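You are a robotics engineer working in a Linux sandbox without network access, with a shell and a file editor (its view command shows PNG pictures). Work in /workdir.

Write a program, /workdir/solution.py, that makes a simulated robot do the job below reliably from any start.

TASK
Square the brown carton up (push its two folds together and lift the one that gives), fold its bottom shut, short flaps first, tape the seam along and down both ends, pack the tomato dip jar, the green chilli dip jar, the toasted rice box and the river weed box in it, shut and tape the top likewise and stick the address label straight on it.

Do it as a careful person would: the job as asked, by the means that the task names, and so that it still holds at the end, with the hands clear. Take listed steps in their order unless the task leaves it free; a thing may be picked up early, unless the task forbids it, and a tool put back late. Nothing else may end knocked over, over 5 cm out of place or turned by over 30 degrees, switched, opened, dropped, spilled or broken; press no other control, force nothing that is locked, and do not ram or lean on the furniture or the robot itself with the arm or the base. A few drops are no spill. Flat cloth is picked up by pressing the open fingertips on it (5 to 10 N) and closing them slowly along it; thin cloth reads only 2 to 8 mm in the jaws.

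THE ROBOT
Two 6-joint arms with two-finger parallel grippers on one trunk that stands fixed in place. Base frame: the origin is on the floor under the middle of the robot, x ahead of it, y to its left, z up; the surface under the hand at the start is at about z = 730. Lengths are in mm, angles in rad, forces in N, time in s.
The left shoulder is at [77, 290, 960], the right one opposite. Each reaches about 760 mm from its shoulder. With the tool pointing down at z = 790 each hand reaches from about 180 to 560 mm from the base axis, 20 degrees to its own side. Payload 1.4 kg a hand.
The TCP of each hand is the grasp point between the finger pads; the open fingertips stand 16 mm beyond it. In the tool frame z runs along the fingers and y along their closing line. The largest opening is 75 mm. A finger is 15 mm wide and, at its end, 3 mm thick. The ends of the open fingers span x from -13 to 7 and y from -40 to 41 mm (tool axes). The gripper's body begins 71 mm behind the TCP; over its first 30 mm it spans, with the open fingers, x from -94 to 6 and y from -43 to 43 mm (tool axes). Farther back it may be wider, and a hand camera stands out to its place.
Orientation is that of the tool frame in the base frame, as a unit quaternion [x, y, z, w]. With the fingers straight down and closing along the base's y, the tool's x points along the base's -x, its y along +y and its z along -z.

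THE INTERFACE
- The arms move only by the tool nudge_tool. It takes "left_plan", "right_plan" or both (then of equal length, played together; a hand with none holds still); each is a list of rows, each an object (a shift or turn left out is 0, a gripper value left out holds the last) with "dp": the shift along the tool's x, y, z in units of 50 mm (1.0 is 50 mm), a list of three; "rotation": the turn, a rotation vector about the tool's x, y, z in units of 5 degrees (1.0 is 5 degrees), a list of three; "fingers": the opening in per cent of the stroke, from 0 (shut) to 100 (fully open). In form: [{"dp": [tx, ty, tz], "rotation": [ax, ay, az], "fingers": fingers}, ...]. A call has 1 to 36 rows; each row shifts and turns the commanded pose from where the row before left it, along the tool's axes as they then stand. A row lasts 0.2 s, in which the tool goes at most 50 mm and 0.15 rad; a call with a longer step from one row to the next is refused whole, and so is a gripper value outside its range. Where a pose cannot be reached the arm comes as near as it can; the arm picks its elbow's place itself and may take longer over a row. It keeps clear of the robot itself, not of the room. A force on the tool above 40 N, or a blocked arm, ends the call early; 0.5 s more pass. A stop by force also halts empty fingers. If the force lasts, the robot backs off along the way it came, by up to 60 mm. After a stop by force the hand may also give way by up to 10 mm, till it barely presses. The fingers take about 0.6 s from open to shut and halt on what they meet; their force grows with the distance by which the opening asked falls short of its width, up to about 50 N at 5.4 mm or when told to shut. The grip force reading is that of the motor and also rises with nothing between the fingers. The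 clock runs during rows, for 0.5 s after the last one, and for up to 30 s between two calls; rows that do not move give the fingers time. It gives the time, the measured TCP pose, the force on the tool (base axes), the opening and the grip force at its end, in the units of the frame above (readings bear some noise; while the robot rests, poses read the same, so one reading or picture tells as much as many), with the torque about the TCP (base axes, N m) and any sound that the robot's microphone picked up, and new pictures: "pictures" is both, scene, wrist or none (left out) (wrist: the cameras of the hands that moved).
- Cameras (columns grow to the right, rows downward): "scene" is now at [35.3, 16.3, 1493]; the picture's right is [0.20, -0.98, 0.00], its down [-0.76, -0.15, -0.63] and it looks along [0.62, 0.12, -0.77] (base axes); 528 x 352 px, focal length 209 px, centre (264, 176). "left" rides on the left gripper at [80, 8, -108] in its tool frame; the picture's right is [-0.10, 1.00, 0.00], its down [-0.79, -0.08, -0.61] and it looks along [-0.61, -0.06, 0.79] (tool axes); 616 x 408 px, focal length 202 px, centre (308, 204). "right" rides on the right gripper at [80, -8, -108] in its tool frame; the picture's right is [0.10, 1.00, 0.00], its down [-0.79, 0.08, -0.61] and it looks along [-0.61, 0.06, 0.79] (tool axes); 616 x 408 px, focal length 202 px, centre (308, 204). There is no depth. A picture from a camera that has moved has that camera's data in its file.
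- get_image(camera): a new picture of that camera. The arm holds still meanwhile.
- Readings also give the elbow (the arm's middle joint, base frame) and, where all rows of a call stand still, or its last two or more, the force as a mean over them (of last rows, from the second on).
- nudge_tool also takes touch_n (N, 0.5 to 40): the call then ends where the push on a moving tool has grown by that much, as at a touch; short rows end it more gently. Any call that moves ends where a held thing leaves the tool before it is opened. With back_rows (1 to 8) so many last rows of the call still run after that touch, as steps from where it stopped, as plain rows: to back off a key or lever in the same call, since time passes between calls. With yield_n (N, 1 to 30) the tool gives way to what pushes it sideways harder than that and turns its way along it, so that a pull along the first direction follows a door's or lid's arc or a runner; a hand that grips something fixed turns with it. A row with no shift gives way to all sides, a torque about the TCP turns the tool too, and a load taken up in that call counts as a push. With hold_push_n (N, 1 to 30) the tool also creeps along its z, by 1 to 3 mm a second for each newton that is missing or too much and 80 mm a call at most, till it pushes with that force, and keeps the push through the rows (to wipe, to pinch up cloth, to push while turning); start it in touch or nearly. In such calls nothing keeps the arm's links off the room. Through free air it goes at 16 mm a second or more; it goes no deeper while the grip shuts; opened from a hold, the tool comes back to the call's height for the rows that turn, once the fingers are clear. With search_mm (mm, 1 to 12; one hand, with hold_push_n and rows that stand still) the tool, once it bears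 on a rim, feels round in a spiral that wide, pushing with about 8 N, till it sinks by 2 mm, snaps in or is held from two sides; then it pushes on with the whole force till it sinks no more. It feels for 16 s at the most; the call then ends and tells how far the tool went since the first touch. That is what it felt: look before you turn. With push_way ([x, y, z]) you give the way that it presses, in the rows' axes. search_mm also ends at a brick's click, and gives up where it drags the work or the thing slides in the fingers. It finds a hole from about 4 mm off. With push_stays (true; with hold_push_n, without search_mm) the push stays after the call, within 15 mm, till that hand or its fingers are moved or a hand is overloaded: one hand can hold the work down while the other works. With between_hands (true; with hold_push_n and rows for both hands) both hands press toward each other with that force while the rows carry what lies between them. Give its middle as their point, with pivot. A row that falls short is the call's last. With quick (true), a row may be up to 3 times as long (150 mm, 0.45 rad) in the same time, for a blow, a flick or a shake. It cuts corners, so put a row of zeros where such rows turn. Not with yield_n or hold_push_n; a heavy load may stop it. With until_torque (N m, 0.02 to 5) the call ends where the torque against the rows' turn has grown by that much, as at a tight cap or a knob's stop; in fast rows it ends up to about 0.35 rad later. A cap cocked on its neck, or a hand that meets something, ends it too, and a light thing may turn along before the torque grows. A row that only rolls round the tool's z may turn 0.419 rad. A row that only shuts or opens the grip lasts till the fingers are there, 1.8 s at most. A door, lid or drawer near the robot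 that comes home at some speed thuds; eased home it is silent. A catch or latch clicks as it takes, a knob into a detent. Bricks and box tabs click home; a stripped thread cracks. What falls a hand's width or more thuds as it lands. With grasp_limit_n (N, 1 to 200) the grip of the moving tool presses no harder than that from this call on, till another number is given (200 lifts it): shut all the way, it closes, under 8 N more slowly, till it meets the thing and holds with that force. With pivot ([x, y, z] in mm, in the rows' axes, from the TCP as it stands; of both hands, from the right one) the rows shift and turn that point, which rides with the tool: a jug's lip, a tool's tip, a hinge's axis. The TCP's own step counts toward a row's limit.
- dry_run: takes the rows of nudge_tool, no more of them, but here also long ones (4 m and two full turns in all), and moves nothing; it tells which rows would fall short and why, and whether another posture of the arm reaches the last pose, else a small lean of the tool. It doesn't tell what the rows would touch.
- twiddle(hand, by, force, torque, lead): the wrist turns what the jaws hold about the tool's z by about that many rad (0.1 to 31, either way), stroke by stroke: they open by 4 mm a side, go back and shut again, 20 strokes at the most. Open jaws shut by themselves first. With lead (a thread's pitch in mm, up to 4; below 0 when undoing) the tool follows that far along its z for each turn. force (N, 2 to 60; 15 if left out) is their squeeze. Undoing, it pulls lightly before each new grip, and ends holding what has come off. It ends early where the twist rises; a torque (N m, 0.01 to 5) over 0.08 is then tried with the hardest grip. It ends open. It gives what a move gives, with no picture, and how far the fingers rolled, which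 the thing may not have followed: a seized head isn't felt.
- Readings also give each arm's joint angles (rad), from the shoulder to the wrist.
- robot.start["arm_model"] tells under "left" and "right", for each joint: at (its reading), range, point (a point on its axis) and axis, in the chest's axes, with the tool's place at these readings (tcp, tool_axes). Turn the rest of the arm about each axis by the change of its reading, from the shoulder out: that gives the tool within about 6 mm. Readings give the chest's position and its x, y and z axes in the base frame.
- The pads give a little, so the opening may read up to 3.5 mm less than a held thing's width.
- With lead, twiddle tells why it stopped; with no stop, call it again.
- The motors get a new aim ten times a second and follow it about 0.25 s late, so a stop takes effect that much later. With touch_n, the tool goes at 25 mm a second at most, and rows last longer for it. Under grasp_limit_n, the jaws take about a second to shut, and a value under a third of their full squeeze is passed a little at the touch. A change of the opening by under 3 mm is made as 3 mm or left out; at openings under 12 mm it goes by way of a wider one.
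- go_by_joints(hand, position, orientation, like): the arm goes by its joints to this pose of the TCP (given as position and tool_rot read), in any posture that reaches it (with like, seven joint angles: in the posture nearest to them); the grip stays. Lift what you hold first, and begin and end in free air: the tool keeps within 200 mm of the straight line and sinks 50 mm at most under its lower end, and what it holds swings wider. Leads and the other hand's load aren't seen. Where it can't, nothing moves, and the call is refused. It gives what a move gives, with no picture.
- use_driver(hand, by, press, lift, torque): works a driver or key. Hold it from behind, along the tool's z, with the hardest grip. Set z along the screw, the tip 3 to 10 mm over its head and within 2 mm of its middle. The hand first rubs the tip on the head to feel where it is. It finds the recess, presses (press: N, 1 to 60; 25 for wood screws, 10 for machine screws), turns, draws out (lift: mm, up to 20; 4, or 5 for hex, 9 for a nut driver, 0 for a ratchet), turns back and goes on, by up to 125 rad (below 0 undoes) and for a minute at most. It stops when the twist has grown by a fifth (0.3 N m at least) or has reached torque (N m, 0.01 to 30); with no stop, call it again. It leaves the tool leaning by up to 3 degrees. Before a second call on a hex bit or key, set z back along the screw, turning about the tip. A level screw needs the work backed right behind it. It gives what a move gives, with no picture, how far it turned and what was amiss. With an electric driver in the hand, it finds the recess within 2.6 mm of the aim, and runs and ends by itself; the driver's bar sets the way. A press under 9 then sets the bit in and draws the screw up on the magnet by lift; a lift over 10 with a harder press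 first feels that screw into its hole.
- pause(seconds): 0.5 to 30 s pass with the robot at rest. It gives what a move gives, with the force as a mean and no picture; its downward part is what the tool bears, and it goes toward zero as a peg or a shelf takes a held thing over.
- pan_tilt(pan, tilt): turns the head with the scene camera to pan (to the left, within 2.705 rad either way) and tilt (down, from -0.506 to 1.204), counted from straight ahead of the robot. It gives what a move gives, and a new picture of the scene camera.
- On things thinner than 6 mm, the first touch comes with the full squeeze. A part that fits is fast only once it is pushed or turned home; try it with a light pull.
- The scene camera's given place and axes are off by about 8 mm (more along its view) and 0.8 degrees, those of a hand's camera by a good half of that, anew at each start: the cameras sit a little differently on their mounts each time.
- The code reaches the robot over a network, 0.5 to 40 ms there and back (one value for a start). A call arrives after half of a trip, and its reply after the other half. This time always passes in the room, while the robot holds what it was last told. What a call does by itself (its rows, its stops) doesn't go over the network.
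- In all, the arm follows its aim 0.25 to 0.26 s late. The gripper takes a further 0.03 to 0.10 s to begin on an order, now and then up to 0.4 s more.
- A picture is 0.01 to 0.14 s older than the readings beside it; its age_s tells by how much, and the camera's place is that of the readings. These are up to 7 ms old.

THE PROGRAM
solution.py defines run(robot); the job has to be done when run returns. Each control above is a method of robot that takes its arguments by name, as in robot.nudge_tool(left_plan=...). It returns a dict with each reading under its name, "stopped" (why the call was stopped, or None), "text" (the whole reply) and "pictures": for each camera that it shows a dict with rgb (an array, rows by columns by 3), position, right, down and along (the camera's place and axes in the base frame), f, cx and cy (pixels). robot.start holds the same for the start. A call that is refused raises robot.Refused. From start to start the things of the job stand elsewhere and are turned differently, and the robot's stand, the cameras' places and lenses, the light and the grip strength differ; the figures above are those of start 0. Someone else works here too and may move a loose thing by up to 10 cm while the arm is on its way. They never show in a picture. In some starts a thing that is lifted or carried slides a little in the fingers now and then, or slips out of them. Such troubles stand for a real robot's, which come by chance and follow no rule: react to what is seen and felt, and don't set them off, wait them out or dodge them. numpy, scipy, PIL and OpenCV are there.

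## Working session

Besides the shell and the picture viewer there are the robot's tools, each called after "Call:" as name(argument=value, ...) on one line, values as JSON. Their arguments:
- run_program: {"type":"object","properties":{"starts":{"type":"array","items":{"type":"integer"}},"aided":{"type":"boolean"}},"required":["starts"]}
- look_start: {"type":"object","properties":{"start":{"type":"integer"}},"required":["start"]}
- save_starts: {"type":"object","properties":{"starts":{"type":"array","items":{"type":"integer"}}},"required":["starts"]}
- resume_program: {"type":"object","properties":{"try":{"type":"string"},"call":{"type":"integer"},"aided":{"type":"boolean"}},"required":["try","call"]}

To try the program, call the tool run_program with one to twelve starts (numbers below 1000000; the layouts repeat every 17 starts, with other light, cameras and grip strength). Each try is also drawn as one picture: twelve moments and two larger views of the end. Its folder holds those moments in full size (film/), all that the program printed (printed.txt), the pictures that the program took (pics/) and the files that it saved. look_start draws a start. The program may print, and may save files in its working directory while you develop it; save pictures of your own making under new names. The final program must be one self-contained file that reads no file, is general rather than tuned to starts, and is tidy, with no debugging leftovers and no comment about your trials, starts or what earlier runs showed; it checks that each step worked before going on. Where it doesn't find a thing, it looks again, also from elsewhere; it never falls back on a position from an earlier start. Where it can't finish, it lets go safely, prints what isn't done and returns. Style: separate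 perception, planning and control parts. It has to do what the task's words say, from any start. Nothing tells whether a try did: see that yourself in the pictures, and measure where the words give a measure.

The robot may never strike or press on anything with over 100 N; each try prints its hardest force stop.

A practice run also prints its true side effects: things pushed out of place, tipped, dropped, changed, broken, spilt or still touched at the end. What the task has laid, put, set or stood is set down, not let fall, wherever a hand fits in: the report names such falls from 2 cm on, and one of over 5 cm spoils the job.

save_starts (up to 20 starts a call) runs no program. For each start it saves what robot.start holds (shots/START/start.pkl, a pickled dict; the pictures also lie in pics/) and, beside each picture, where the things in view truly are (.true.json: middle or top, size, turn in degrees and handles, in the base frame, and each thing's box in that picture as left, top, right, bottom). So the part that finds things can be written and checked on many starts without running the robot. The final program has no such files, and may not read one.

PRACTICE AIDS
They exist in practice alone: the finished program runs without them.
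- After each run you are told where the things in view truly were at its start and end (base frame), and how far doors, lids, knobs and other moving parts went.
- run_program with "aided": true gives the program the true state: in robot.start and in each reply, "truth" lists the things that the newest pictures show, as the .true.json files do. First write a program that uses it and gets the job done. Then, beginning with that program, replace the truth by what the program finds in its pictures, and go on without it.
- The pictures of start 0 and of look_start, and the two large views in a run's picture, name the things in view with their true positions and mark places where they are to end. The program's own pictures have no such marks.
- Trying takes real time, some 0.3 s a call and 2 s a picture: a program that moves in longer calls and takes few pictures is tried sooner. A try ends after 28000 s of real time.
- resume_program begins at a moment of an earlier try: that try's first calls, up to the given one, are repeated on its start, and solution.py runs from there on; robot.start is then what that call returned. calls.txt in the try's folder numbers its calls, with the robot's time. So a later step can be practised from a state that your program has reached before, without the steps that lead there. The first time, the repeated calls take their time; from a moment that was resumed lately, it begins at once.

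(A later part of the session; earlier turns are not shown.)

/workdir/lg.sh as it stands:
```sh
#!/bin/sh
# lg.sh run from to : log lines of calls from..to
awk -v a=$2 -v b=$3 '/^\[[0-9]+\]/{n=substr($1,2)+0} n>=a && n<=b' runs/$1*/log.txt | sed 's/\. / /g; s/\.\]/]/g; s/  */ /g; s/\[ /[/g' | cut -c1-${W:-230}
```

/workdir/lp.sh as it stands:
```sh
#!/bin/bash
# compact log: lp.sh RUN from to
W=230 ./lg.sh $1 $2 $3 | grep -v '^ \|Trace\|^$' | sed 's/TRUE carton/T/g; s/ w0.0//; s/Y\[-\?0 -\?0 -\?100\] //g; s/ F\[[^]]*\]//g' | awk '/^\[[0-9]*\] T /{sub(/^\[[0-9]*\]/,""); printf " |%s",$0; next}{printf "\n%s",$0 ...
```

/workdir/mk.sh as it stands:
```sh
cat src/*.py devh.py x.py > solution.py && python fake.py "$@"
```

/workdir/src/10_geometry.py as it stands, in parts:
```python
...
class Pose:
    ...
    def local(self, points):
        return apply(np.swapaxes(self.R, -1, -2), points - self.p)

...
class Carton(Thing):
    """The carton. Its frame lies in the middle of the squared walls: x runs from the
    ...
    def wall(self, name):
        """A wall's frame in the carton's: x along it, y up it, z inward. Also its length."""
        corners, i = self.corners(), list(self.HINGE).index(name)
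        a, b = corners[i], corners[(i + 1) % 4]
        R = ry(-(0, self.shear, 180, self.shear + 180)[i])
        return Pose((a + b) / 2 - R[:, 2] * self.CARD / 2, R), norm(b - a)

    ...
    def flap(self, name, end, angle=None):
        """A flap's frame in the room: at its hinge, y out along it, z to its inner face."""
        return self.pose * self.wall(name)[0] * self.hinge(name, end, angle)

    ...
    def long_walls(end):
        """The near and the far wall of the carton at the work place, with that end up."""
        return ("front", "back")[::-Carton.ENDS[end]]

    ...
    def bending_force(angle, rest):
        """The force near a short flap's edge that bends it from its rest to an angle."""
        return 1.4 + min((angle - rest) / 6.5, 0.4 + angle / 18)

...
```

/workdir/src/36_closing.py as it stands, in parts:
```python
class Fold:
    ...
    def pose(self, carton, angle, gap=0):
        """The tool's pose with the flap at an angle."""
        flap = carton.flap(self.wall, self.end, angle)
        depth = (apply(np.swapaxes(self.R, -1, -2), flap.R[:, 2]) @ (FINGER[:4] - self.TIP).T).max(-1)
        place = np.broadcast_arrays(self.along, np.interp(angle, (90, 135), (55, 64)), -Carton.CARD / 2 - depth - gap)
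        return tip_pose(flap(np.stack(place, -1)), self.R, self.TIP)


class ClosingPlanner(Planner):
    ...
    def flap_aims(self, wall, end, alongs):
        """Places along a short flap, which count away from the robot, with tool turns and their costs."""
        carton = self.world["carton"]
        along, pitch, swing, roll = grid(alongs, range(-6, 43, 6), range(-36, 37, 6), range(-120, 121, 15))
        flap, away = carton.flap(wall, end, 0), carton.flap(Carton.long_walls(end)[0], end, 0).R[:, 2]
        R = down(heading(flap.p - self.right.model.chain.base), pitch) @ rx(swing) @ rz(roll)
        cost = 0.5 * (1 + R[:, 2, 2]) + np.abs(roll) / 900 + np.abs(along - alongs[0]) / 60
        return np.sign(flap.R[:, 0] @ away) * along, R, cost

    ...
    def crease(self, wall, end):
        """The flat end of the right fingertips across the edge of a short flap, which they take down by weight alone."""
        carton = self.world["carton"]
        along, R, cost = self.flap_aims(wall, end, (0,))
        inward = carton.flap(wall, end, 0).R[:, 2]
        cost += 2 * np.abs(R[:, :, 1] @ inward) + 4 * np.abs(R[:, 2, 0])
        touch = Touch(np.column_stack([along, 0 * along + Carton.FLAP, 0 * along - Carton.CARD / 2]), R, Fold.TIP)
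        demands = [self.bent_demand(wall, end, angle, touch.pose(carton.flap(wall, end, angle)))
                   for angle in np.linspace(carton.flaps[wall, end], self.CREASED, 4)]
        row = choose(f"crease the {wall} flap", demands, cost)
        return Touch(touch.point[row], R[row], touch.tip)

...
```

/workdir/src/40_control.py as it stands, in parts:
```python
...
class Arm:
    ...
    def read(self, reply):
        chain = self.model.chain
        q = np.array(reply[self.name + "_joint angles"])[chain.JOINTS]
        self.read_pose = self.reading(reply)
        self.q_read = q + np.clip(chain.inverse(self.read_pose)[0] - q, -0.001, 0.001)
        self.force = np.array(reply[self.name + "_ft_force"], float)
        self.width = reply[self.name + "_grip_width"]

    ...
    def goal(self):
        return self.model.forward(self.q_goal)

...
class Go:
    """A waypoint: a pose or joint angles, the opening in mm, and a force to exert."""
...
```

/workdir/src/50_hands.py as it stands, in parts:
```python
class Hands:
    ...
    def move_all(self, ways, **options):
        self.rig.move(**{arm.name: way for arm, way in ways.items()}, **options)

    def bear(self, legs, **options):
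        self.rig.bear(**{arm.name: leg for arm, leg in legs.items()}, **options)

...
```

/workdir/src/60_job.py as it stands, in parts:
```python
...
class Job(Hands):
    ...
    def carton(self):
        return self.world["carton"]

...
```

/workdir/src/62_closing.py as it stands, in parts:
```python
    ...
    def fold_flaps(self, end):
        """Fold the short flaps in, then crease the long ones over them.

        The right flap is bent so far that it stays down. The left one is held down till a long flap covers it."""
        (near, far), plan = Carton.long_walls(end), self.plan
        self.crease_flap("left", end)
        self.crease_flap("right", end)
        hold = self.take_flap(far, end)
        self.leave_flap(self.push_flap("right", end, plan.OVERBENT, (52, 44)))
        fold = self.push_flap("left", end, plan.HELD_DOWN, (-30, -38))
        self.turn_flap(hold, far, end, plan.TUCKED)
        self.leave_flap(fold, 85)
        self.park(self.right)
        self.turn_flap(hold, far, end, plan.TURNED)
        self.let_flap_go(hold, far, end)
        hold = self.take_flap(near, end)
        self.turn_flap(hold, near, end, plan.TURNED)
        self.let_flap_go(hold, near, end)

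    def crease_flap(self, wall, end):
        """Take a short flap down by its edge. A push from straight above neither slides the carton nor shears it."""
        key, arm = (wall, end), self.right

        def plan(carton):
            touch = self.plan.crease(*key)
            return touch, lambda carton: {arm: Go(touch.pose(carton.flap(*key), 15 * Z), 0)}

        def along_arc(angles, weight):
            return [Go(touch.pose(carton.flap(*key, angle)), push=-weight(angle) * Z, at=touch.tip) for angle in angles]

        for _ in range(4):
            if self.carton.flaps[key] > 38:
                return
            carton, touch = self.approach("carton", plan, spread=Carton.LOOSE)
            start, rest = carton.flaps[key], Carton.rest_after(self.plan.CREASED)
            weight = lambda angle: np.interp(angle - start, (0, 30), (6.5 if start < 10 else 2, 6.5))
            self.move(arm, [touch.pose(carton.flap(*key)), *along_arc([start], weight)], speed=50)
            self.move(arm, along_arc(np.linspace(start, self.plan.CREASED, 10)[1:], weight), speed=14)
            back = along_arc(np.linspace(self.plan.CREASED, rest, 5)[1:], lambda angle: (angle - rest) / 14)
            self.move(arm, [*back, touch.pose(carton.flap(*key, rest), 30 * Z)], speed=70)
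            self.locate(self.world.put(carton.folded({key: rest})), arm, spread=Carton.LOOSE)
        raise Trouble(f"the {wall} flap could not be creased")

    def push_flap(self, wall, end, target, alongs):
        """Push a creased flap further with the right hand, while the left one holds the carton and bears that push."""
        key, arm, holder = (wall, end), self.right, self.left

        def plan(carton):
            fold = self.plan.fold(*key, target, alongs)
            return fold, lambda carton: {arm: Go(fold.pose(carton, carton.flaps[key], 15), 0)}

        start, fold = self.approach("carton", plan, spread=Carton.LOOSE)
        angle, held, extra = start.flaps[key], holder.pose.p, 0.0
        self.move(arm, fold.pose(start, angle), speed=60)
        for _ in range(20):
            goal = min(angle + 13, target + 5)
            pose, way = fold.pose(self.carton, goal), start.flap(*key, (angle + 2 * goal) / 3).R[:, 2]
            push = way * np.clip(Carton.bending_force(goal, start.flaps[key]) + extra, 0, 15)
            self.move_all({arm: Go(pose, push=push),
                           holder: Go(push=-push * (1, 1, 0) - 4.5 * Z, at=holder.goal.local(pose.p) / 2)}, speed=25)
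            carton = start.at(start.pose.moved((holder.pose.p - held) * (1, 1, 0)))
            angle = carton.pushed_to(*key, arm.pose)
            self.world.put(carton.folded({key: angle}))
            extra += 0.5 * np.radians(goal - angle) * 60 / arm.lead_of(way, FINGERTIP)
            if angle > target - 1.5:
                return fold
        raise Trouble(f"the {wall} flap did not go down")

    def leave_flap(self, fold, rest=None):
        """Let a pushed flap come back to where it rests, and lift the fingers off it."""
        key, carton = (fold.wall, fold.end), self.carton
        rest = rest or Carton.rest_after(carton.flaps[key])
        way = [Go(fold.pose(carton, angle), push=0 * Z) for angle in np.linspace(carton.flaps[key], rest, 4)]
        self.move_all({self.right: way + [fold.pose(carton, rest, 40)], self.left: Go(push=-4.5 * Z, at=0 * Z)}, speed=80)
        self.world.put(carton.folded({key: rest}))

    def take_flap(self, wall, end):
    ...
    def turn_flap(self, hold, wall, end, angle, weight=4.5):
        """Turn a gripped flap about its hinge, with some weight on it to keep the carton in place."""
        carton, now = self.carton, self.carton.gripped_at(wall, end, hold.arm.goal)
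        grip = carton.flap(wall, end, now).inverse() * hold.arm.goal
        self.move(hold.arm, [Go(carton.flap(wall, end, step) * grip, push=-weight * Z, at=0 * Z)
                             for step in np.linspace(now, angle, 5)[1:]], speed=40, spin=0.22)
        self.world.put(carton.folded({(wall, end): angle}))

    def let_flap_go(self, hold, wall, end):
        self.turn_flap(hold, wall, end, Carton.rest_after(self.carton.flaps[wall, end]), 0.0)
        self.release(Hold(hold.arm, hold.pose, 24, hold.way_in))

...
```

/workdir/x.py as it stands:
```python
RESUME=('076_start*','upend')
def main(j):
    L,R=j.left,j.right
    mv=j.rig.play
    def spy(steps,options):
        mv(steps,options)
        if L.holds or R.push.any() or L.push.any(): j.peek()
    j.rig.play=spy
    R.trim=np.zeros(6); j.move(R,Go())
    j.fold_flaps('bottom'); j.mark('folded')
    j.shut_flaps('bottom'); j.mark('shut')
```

Call:
resume_program(try="076_start5", call=191, aided=true)

```text
start 5: the program ran to its end; ended at 291 s after 62 calls; force stops 0; side effects: carton back bottom is still touched; carton right bottom is still touched; picture: runs/090_start5/film.png
truly, at the start (base frame, mm): brown carton middle [442.0, -131.0, 732.0], turned -83.0 degrees; tomato dip jar middle [474.0, 133.0, 763.0], turned -75.0 degrees; brown carton inside top [400.0, -136.0, 808.0], turned -83.0 degrees; green chilli dip jar middle [381.0, 132.0, 763.0], turned -157.0 degrees; toasted rice box middle [627.0, 25.0, 750.0], turned 73.0 degrees; river weed box middle [582.0, 121.0, 747.0], turned -123.0 degrees; address label middle [736.0, 132.0, 805.0], turned -97.0 degrees; brown carton left bottom flap middle [356.0, -112.0, 738.0], turned to 0.0 degrees (shut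 90.0, open 0.0); brown carton front bottom flap middle [356.0, -142.0, 732.0], turned to 0.0 degrees (shut 90.0, open 0.0); brown carton left wall middle [438.0, -101.0, 738.0], turned to 2.0 degrees (shut 90.0, open 0.0); brown carton back bottom flap middle [376.0, -291.0, 741.0], turned to 0.0 degrees (shut 90.0, open 0.0); black die middle [516.0, 440.0, 742.0], turned -90.0 degrees; brass die middle [516.0, 360.0, 742.0], turned -90.0 degrees; brown carton back wall middle [461.0, -280.0, 741.0], turned to 178.0 degrees (shut 90.0, open 0.0); brown carton left top flap middle [520.0, -91.0, 738.0], turned to 0.0 degrees (shut 90.0, open 0.0); brown carton front top flap middle [528.0, -120.0, 732.0], turned to 0.0 degrees (shut 90.0, open 0.0)
truly, at the end (base frame, mm): brown carton middle [452.0, -227.0, 857.0], turned -53.0 degrees; tomato dip jar middle [464.0, 170.0, 763.0], turned -75.0 degrees; brown carton inside top [510.0, -181.0, 902.0], turned -53.0 degrees; green chilli dip jar middle [381.0, 132.0, 763.0], turned -157.0 degrees; toasted rice box middle [627.0, 25.0, 750.0], turned 73.0 degrees; river weed box middle [582.0, 121.0, 747.0], turned -123.0 degrees; address label middle [736.0, 132.0, 805.0], turned -97.0 degrees; brown carton right bottom flap middle [561.0, -247.0, 872.0], turned to 153.7 degrees (shut 90.0, open 0.0); brown carton right wall middle [573.0, -260.0, 863.0], turned to 95.3 degrees (shut 90.0, open 0.0); brown carton right top flap middle [578.0, -259.0, 781.0], turned to 0.0 degrees (shut 90.0, open 0.0); brown carton back wall middle [564.0, -123.0, 863.0], turned to 84.7 degrees (shut 90.0, open 0.0); brown carton back bottom flap middle [565.0, -120.0, 949.0], turned to -8.9 degrees (shut 90.0, open 0.0); brown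 carton left bottom flap middle [460.0, -112.0, 926.0], turned to 51.5 degrees (shut 90.0, open 0.0); brown carton front top flap middle [457.0, -226.0, 771.0], turned to 1.1 degrees (shut 90.0, open 0.0); brown carton left wall middle [443.0, -90.0, 857.0], turned to 95.3 degrees (shut 90.0, open 0.0); brown carton front bottom flap middle [447.0, -228.0, 943.0], turned to -1.4 degrees (shut 90.0, open 0.0)
truly, parts that move: brown carton left bottom flap turns from 90 (shut) to 0 (open) degrees: 0 at the start, 0 to 101.9 on the way, 51.5 at the end; brown carton front bottom flap turns from 90 (shut) to 0 (open) degrees: 0 at the start, -1.5 to 0 on the way, -1.4 at the end; brown carton left wall turns from 90 (shut) to 0 (open) degrees: 2 at the start, 2 to 95.3 on the way, 95.3 at the end; brown carton back bottom flap turns from 90 (shut) to 0 (open) degrees: 0 at the start, -8.9 to 0 on the way, -8.9 at the end; brown carton back wall turns from 90 (shut) to 0 (open) degrees: 178 at the start, 84.7 to 178 on the way, 84.7 at the end; brown carton left top flap turns from 90 (shut) to 0 (open) degrees: 0 at the start, 0 to 0 on the way, 0 at the end; brown carton front top flap turns from 90 (shut) to 0 (open) degrees: 0 at the start, -0.3 to 2.3 on the way, 1.1 at the end; brown carton right bottom flap turns from 90 (shut) to 0 (open) degrees: -0 at the start, -0 to 153.7 on the way, 153.7 at the end
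[253] !! Trouble('a move ended early: stopped in row 9 (left hand): the arm was blocked; the commanded pose is now the measured one') fold_flaps:2344 push_flap:2394 move_all:1981 move:1782 spy:2607 play:2521 play:1845
calls 253
```

```bash
cd /workdir; ./lp.sh 090 194 265 | cut -c1-210 | grep -v "^\[...\] [RL] \[[^p]*$"
```

```text
[195] find ['right'] carton [492 -161 853] yaw -52 Y[-1 0 -100] sh 86 Bb=-9 | moved [3 -3 -2] | T [496 -159 854] yaw -51 sh 85 Bb=-8
[198] R [432 -83 975] lag[-0 -1 -2] p[-0 -0 -6] | T [496 -158 854] yaw -51 sh 85 Bb=-8
[200] R [471 -146 910] lag[1 2 11] p[-0 -0 -6] | T [493 -161 854] yaw -52 sh 87 Bb=-8 Lb=83
[202] R [470 -146 886] lag[4 -1 12] p[-0 -0 -6] | T [492 -162 854] yaw -52 sh 87 Bb=-8 Lb=102
[206] find ['right'] carton [488 -164 854] yaw -52 Y[-1 -0 -100] sh 88 Ft=3 Bb=-8 Lb=49 | moved [-4 -3 0] | T [492 -162 854] yaw -52 sh 87 Bb=-8 Lb=52
[206] plan crease 0.0s Touch([-0 75 -1.8] z[31 3 -95] x[-56 82 -15])
[210] find ['right'] carton [489 -164 855] yaw -52 Y[-1 0 -100] sh 87 Bb=-9 Lb=49 | moved [1 0 1] | T [492 -162 854] yaw -52 sh 87 Bb=-8 Lb=52
[215] R [558 -250 975] lag[-2 0 -2] p[-0 -0 -6] | T [493 -162 854] yaw -52 sh 87 Bb=-8 Lb=52
[217] R [506 -191 904] lag[9 1 17] p[-0 -0 -6] | T [490 -166 854] yaw -53 sh 89 Rb=87 Bb=-8 Lb=52
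[219] R [505 -191 882] lag[7 4 16] p[-0 -0 -6] | T [490 -166 854] yaw -53 sh 89 Rb=103 Bb=-8 Lb=52
[223] find ['right'] carton [486 -165 855] yaw -52 Y[-1 0 -100] sh 87 Rb=49 Bb=-9 Lb=51 | moved [-3 -1 -0] | T [492 -163 854] yaw -52 sh 87 Rb=52 Bb=-8 Lb=52
[223] plan flap_turn 0.0s Hold(left <[-85 60 0] x[-9 -100 0] z[100 -9 0]> 30)
[228] find ['left'] carton [487 -163 853] yaw -52 Y[-1 0 -100] sh 87 Rb=54 Bb=-7 Lb=53 | moved [1 2 -2] | T [492 -163 854] yaw -52 sh 87 Rb=52 Bb=-8 Lb=52
[234] plan fold 0.3s Fold(right -52.0 z[35 35 -87] x[45 -88 -17])
[238] find ['right'] carton [489 -164 853] yaw -53 Y[-1 0 -100] sh 88 Rb=54 Bb=-7 Bt=-3 Lb=52 | moved [2 -1 -0] | T [493 -162 854] yaw -53 sh 87 Rb=52 Bb=-7 Lb=52
[247] L [518 -63 970] lag[-2 1 -11] p[1 -1 -4] w2.4 R [567 -185 912] lag[5 -0 11] p[-1 1 -3] | T [493 -162 854] yaw -53 sh 87 Rb=76 Bb=-7 Lb=52
[249] L [519 -63 970] lag[-3 0 -10] p[0 -0 -4] w2.4 R [567 -184 892] lag[2 2 9] p[-0 0 -6] | T [493 -162 854] yaw -53 sh 88 Rb=104 Bb=-7 Lb=52
[251] L [521 -61 971] lag[-4 -2 -11] p[-1 2 -4] w2.4 R [554 -190 860] lag[14 12 20] p[1 -2 -7] | T [493 -162 854] yaw -53 sh 88 Rb=132 Bb=-7 Lb=52
[253] STOP stopped in row 9 (left hand): the arm was blocked; the commanded pose is now the measured one
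<run_path>.Trouble: a move ended early: stopped in row 9 (left hand): the arm was blocked; the commanded pose is now the measured one
[253] !! Trouble('a move ended early: stopped in row 9 (left hand): the arm was blocked; the commanded pose is now the measured one') fold_flaps:2344 push_flap:2394 move_all:1981 move:1782 spy:2607 play:2521 pl
```

```bash
cd /workdir; ./lp.sh 090 228 246 | cut -c1-100; python3 - <<'E'
p='/workdir/src/10_geometry.py'; s=open(p).read()
s=s.replace("return 1.4 + min((angle - rest) / 6.5, 0.4 + angle / 18)","return 0.4 + 0.1 * min(angle - rest, 0.4 * angle + 6)")
open(p,'w').write(s)
p='/workdir/src/62_closing.py'; s=open(p).read()
s=s.replace("(6.5 if start < 10 else 2, 6.5)","(5.7 if start < 10 else 2, 5.7)")
s=s.replace("""            self.move_all({arm: Go(pose, push=push),
                           holder: Go(push=-push * (1, 1, 0) - 4.5 * Z, at=holder.goal.local(pose.p) / 2)}, speed=25)""","""            self.bear({arm: Go(pose, push=push),
                       holder: Go(push=-push * (1, 1, 0) - 3.5 * Z, at=holder.goal.local(pose.p) / 2)}, speed=25)""").replace("+ extra, 0, 15)","+ extra, 0, 12)").replace("self.left: Go(push=-4.5 * Z","self.left: Go(push=-3.5 * Z")
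open(p,'w').write(s)
E
./mk.sh 5 2>&1 | tail -5
```

```text
[228] find ['left'] carton [487 -163 853] yaw -52 Y[-1 0 -100] sh 87 Rb=54 Bb=-7 Lb=53 | moved [1 2 
[229] L [483 -20 964] lag[1 1 0] w29.6
[230] L [484 -18 964] lag[-0 -1 1] w29.6
[231] L [483 -19 963] lag[1 -0 2] w29.6
[232] L [483 -19 964] lag[1 0 1] w29.6
[233] L [517 -62 964] lag[-1 -1 -5] w29.6
[234] L [517 -62 964] lag[-1 -1 -5] w2.6
[234] plan fold 0.3s Fold(right -52.0 z[35 35 -87] x[45 -88 -17])
[235] R [579 -200 947] lag[2 2 1] | T [493 -162 854] yaw -53 sh 87 Rb=52 Bb=-7 Lb=52
[238] find ['right'] carton [489 -164 853] yaw -53 Y[-1 0 -100] sh 88 Rb=54 Bb=-7 Bt=-3 Lb=52 | move
[239] R [582 -200 947] lag[1 1 -0] | T [493 -162 854] yaw -53 sh 87 Rb=52 Bb=-7 Lb=52
[241] R [582 -197 948] lag[0 -2 -1] | T [493 -162 854] yaw -53 sh 87 Rb=52 Bb=-7 Lb=52
[243] R [583 -200 947] lag[-1 0 -0] | T [493 -162 854] yaw -53 sh 87 Rb=52 Bb=-7 Lb=52
[245] R [578 -196 929] lag[-1 3 6] | T [493 -162 854] yaw -53 sh 87 Rb=53 Bb=-7 Lb=52
5 3s ok calls 295
```

Call:
resume_program(try="076_start5", call=191, aided=true)

```text
start 5: the program ran to its end; ended at 368 s after 151 calls; force stops 0; side effects: carton front bottom is still touched; picture: runs/091_start5/film.png
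truly, at the start (base frame, mm): brown carton middle [442.0, -131.0, 732.0], turned -83.0 degrees; tomato dip jar middle [474.0, 133.0, 763.0], turned -75.0 degrees; brown carton inside top [400.0, -136.0, 808.0], turned -83.0 degrees; green chilli dip jar middle [381.0, 132.0, 763.0], turned -157.0 degrees; toasted rice box middle [627.0, 25.0, 750.0], turned 73.0 degrees; river weed box middle [582.0, 121.0, 747.0], turned -123.0 degrees; address label middle [736.0, 132.0, 805.0], turned -97.0 degrees; brown carton left bottom flap middle [356.0, -112.0, 738.0], turned to 0.0 degrees (shut 90.0, open 0.0); brown carton front bottom flap middle [356.0, -142.0, 732.0], turned to 0.0 degrees (shut 90.0, open 0.0); brown carton left wall middle [438.0, -101.0, 738.0], turned to 2.0 degrees (shut 90.0, open 0.0); brown carton back bottom flap middle [376.0, -291.0, 741.0], turned to 0.0 degrees (shut 90.0, open 0.0); black die middle [516.0, 440.0, 742.0], turned -90.0 degrees; brass die middle [516.0, 360.0, 742.0], turned -90.0 degrees; brown carton back wall middle [461.0, -280.0, 741.0], turned to 178.0 degrees (shut 90.0, open 0.0); brown carton left top flap middle [520.0, -91.0, 738.0], turned to 0.0 degrees (shut 90.0, open 0.0); brown carton front top flap middle [528.0, -120.0, 732.0], turned to 0.0 degrees (shut 90.0, open 0.0)
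truly, at the end (base frame, mm): brown carton middle [466.0, -190.0, 854.0], turned -55.0 degrees; tomato dip jar middle [464.0, 170.0, 763.0], turned -75.0 degrees; brown carton inside top [528.0, -146.0, 896.0], turned -55.0 degrees; green chilli dip jar middle [381.0, 132.0, 763.0], turned -157.0 degrees; river weed box middle [582.0, 121.0, 747.0], turned -123.0 degrees; address label middle [736.0, 132.0, 805.0], turned -97.0 degrees; brown carton front bottom flap middle [485.0, -177.0, 933.0], turned to 37.3 degrees (shut 90.0, open 0.0); brown carton left bottom flap middle [489.0, -89.0, 901.0], turned to 85.1 degrees (shut 90.0, open 0.0); brown carton left wall middle [466.0, -58.0, 854.0], turned to 90.3 degrees (shut 90.0, open 0.0); brown carton back bottom flap middle [575.0, -111.0, 935.0], turned to 30.1 degrees (shut 90.0, open 0.0); brown carton right bottom flap middle [568.0, -201.0, 901.0], turned to 86.1 degrees (shut 90.0, open 0.0); brown carton back wall middle [591.0, -100.0, 854.0], turned to 89.7 degrees (shut 90.0, open 0.0); brown carton left top flap middle [466.0, -58.0, 772.0], turned to 0.0 degrees (shut 90.0, open 0.0); brown carton front top flap middle [465.0, -191.0, 768.0], turned to -1.2 degrees (shut 90.0, open 0.0); brown carton right wall middle [590.0, -232.0, 854.0], turned to 90.3 degrees (shut 90.0, open 0.0); red tape gun middle [566.0, -437.0, 759.0], turned -1.0 degrees
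truly, parts that move: brown carton left bottom flap turns from 90 (shut) to 0 (open) degrees: 0 at the start, 0 to 98.8 on the way, 85.1 at the end; brown carton front bottom flap turns from 90 (shut) to 0 (open) degrees: 0 at the start, -1.5 to 75.2 on the way, 37.3 at the end; brown carton left wall turns from 90 (shut) to 0 (open) degrees: 2 at the start, 2 to 96.6 on the way, 90.3 at the end; brown carton back bottom flap turns from 90 (shut) to 0 (open) degrees: 0 at the start, -8.1 to 76.1 on the way, 30.1 at the end; brown carton back wall turns from 90 (shut) to 0 (open) degrees: 178 at the start, 83.4 to 178 on the way, 89.7 at the end; brown carton left top flap turns from 90 (shut) to 0 (open) degrees: 0 at the start, 0 to 0 on the way, 0 at the end; brown carton front top flap turns from 90 (shut) to 0 (open) degrees: 0 at the start, -2.1 to 1.5 on the way, -1.2 at the end; brown carton right bottom flap turns from 90 (shut) to 0 (open) degrees: -0 at the start, -0 to 159.1 on the way, 86.1 at the end
[308] == folded
[342] !! Trouble('a move ended early: stopped in row 1 (left hand): the arm was blocked (hand on something outside); the commanded pose is now the measured one') shut_flaps:2448 move:1978 move:1782 spy:2607 play:2521 play:1845
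calls 342
```

```bash
cd /workdir; ./lp.sh 091 240 345 | cut -c1-190 | grep -v "^\[...\] [RL] \[[^p|]*$" | sed 's/yaw //g' | head -64
```

```text
 | T [495 -158 854] -53 sh 86 Rb=51 Bb=-8 Lb=49
[241] R [588 -198 949] lag[-1 -0 -1] | T [495 -158 854] -53 sh 86 Rb=51 Bb=-8 Lb=49
[243] R [588 -198 948] lag[-1 -0 0] | T [495 -158 854] -53 sh 86 Rb=51 Bb=-8 Lb=49
[245] R [582 -191 930] lag[-0 -0 7] | T [494 -158 854] -53 sh 86 Rb=54 Bb=-8 Lb=49
[247] L [520 -60 959] lag[-2 -2 -0] p[0 -0 -1] w2.6 R [582 -189 928] lag[-2 1 5] p[-0 0 -0] | T [494 -157 854] -52 sh 86 Rb=56 Bb=-8 Lb=49
[249] L [521 -60 961] lag[-3 -2 -2] p[0 -0 -2] w2.6 R [579 -186 923] lag[-1 -0 5] p[-0 0 -1] | T [494 -157 854] -52 sh 86 Rb=63 Bb=-8 Lb=49
[251] L [521 -60 963] lag[-3 -2 -4] p[0 -1 -4] w2.6 R [578 -183 918] lag[-1 -0 7] p[-0 1 -1] | T [494 -157 854] -52 sh 86 Rb=69 Bb=-8 Lb=49
[253] L [521 -60 963] lag[-3 -2 -4] p[0 -0 -4] w2.6 R [576 -180 904] lag[-2 2 2] p[-0 0 -3] | T [497 -160 854] -52 sh 87 Rb=86 Bb=-8 Lb=49
[255] L [522 -60 963] lag[-4 -2 -4] p[-0 0 -4] w2.6 R [576 -181 896] lag[-4 5 -2] p[0 -0 -5] | T [497 -160 854] -53 sh 87 Rb=100 Bb=-8 Lb=49
[257] L [522 -59 963] lag[-4 -3 -4] p[-1 1 -4] w2.6 R [578 -183 885] lag[-6 8 -2] p[1 -1 -5] | T [497 -160 854] -53 sh 87 Rb=115 Bb=-8 Lb=49
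[259] L [523 -59 964] lag[-5 -3 -5] p[-2 2 -4] w2.6 R [563 -187 851] lag[11 11 17] p[2 -2 -5] | T [497 -160 854] -53 sh 88 Rb=139 Bb=-8 Lb=49
[261] L [524 -58 965] lag[-6 -4 -6] p[-3 4 -4] w2.6 R [574 -207 832] lag[9 18 13] p[3 -4 -3] | T [513 -179 854] -52 sh 97 Rb=159 Bb=-8 Lb=49
[263] L [521 -59 961] lag[-3 -3 -2] p[-0 -0 -4] w2.6 R [571 -170 929] lag[4 -3 9] | T [503 -167 854] -52 sh 90 Rb=85 Bb=-8 Lb=49
[264] plan fold 0.1s Fold(left -30.0 z[1 37 -93] x[-67 -69 -28])
[265] R [425 -126 939] lag[2 -1 5] | T [503 -167 854] -52 sh 90 Rb=85 Bb=-8 Lb=49
[269] find ['right'] carton [499 -167 854] -52 Y[-1 1 -100] sh 91 Rb=94 Rt=-3 Bb=-7 Lb=60 | moved [5 -8 1] | T [503 -167 854] -52 sh 90 Rb=85 Bb=-8 Lb=49
[270] R [430 -132 945] lag[1 -0 -0] | T [503 -167 854] -52 sh 90 Rb=85 Bb=-8 Lb=49
[272] R [434 -137 936] lag[2 -1 -5] | T [503 -167 854] -52 sh 90 Rb=85 Bb=-8 Lb=53
[274] L [523 -58 962] lag[-5 -4 -3] p[-0 0 -4] w2.6 R [438 -143 923] lag[1 -1 -3] p[0 -0 -2] | T [503 -167 854] -52 sh 91 Rb=85 Bb=-8 Lb=68
[276] L [522 -59 962] lag[-4 -3 -3] p[-0 0 -4] w2.6 R [440 -146 910] lag[2 1 0] p[0 -0 -3] | T [503 -167 854] -52 sh 91 Rb=85 Bb=-8 Lb=82
[278] L [522 -59 962] lag[-4 -3 -3] p[0 -0 -4] w2.6 R [440 -146 894] lag[4 -2 2] p[-0 0 -4] | T [503 -167 854] -52 sh 91 Rb=85 Bb=-8 Lb=98
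[280] L [483 -93 947] lag[-3 1 -11] p[-0 -0 -4] w2.6 | T [504 -168 854] -52 sh 90 Rb=87 Bb=48 Lb=99
[282] L [482 -93 945] lag[-2 1 -9] p[-0 -0 -4] w2.6 R [440 -144 947] lag[0 0 2] | T [504 -168 854] -52 sh 90 Rb=87 Bb=48 Lb=87
[284] R [133 -566 985] lag[-2 1 -0] | T [504 -167 854] -52 sh 90 Rb=87 Bb=48 Lb=87
[286] L [473 -101 920] lag[-1 4 -9] p[-0 -0 -4] w2.6 | T [505 -165 854] -52 sh 90 Rb=89 Bb=76 Lb=89
[288] L [489 -87 946] lag[-5 -1 -4] w2.6 | T [504 -162 854] -52 sh 88 Rb=88 Bb=41 Lb=84
[290] L [489 -88 946] lag[-4 -1 -3] w23.6 | T [504 -162 854] -52 sh 88 Rb=88 Bb=36 Lb=83
[292] plan flap_turn 0.0s Hold(left <[85 60 0] x[9 -100 0] z[-100 -9 0]> 30)
[295] find ['left'] carton [496 -162 854] -50 Y[-1 -1 -100] sh 89 Rb=93 Rt=-3 Bb=37 Lb=84 | moved [-3 6 -1] | T [501 -158 854] -50 sh 88 Rb=88 Bb=36 Lb=83
[302] L [440 -119 920] lag[-3 -2 -4] p[-0 -0 -4] w2.4 | T [501 -160 854] -50 sh 91 Fb=75 Rb=89 Bb=29 Lb=88
[304] L [423 -133 950] lag[0 0 -2] w2.4 | T [501 -162 854] -51 sh 90 Fb=40 Rb=87 Bb=29 Lb=85
[306] L [423 -133 949] lag[0 0 -1] w23.6 | T [500 -161 854] -50 sh 90 Fb=37 Rb=86 Bb=29 Lb=85
[308] == folded
[308] plan shutting 0.0s Touch([55 0 0] z[45 -54 -71] x[-45 54 -71])
[311] find ['left'] carton [494 -164 852] -51 Y[-1 -0 -100] sh 91 Fb=37 Rb=94 Rt=-5 Bb=29 Lb=78 | moved [-2 -2 -1] | T [500 -162 854] -50 sh 90 Fb=37 Rb=86 Bb=29 Lb=85
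[316] L [464 -126 965] lag[-1 1 -0] p[-0 0 1] w74.8 | T [502 -160 854] -51 sh 90 Fb=37 Rb=86 Bb=30 Lb=85
[318] L [463 -125 951] lag[0 1 -0] p[-1 1 1] w74.8 | T [504 -158 854] -51 sh 90 Fb=37 Rb=86 Bb=30 Lb=85
[320] L [464 -128 943] lag[-1 4 -6] p[-1 1 1] w74.8 | T [506 -157 854] -51 sh 90 Fb=38 Rb=86 Bb=30 Lb=85
[322] L [463 -127 937] lag[0 3 -8] p[-1 1 0] w71.8 | T [510 -154 854] -52 sh 90 Fb=39 Rb=86 Bb=30 Lb=85
[324] L [463 -127 931] lag[-0 3 -8] p[0 1 -1] w56.8 | T [517 -151 854] -54 sh 90 Fb=42 Rb=87 Bb=30 Lb=86
[326] L [464 -129 927] lag[-1 4 -10] p[1 0 -2] w46.8 | T [522 -148 854] -55 sh 91 Fb=44 Rb=87 Bb=30 Lb=86
[328] L [464 -131 926] lag[-1 6 -13] p[1 -0 -3] w41.0 | T [525 -146 854] -55 sh 91 Fb=45 Rb=87 Bb=30 Lb=86
[330] L [464 -131 926] lag[-1 7 -15] p[2 -0 -5] w38.2 | T [526 -146 854] -55 sh 91 Fb=45 Rb=87 Bb=30 Lb=86
[332] L [465 -132 927] lag[-2 8 -14] p[3 -0 -7] w38.4 | T [526 -146 854] -55 sh 91 Fb=46 Rb=87 Bb=30 Lb=86
[334] L [466 -133 928] lag[-3 8 -16] p[3 -0 -8] w38.6 | T [527 -146 854] -55 sh 91 Fb=46 Rb=87 Bb=30 Lb=86
[336] L [467 -132 929] lag[-4 8 -15] p[3 -0 -10] w38.6 | T [528 -145 854] -55 sh 91 Fb=46 Rb=87 Bb=30 Lb=86
[338] L [468 -133 930] lag[-5 9 -16] p[3 0 -11] w38.8 | T [528 -145 854] -55 sh 91 Fb=47 Rb=87 Bb=30 Lb=86
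[340] L [468 -133 931] lag[-5 9 -14] p[3 1 -12] w38.8 | T [528 -145 854] -55 sh 91 Fb=47 Rb=87 Bb=30 Lb=86
[342] STOP stopped in row 1 (left hand): the arm was blocked (hand on something outside); the commanded pose is now the measured one
<run_path>.Trouble: a move ended early: stopped in row 1 (left hand): the arm was blocked (hand on something outside); the commanded pose is now the measured one
[342] !! Trouble('a move ended early: stopped in row 1 (left hand): the arm was blocked (hand on something outside); the commanded pose is now the measured one') shut_flaps:2448 move:1978 mo
```

```bash
cd /workdir
python3 - <<'E'
p='/workdir/src/36_closing.py'; s=open(p).read()
s=s.replace('"""Places along a short flap, which count away from the robot, with tool turns and their costs."""','"""Places along a flap, which count away from the robot or to the right, with tool turns and their costs."""')
s=s.replace("np.sign(flap.R[:, 0] @ away) * along","np.sign(flap.R[:, 0] @ (away + carton.pose.R[:, 0])) * along")
s=s.replace("self.flap_aims(wall, end, (0,))","self.flap_aims(wall, end, (30, 50, 70, 85) if wall in Carton.long_walls(end) else (0,))").replace("across the edge of a short flap","across the edge of a flap")
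s=s.replace("np.abs(along - alongs[0]) / 60","np.abs(along - alongs[0]) / 100").replace("cost += 2 * np.abs(R[:, :, 1] @ inward) + 4 * np.abs(R[:, 2, 0])","cost += 2 * (R[:, :, 1] @ inward) ** 2 + 6 * R[:, 2, 0] ** 2")
open(p,'w').write(s)
p='/workdir/src/62_closing.py'; s=open(p).read()
s=s.replace("""        hold = self.take_flap(near, end)
        self.turn_flap(hold, near, end, plan.TURNED)
        self.let_flap_go(hold, near, end)
""","""        self.crease_flap(far, end)
        self.crease_flap(near, end)
""")
s=s.replace("""        for _ in range(4):
            if self.carton.flaps[key] > 38:
                return
""","""        for least in (44, 34, 34, 34):
            if self.carton.flaps[key] > least:
                return
""").replace("(5.7 if start < 10 else 2, 5.7)","(1 if start < 10 else 0.35, 1)) * carton.wall(wall)[1] / 26").replace("carton.wall(wall)[1] / 26)","carton.wall(wall)[1] / 26").replace("Take a short flap down","Take a flap down").replace("extra += 0.5 *","extra += 0.3 *")
open(p,'w').write(s)
E
grep -n "weight = " src/62_closing.py; ./mk.sh 5 2>&1 | tail -5;  grep -n "plan fold\|plan flap\|plan crea" /tmp/fk/log5.txt
```

```text
38:            weight = lambda angle: np.interp(angle - start, (0, 30), (1 if start < 10 else 0.35, 1)) * carton.wall(wall)[1] / 26
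5 4s [270] !! Trouble('no way was found to crease the back flap') fold_flaps:2351 crease_flap:2368 approach:2029 plan:2359 wrapped:2570 crease:1594 choose:1206 best_of:1201
2:[192] plan crease 0.0s Touch([ 0.  75.  -1.8] z[  9.   5. -99.] x[ 51. -86.  -0.])
14:[201] plan crease 0.0s Touch([-0.  75.  -1.8] z[ 31.   3. -95.] x[-56.  81. -15.])
26:[210] plan flap_turn 0.0s Hold(left <[-85.  60.   0.] x[  -9. -100.    0.] z[100.  -9.   0.]> 30)
33:[215] plan fold 0.4s Fold(right -44.0 z[ 28.  24. -93.] x[ 41. -91. -11.])
63:[243] plan fold 0.8s Fold(left -30.0 z[  1.  37. -93.] x[-67. -69. -28.])
```

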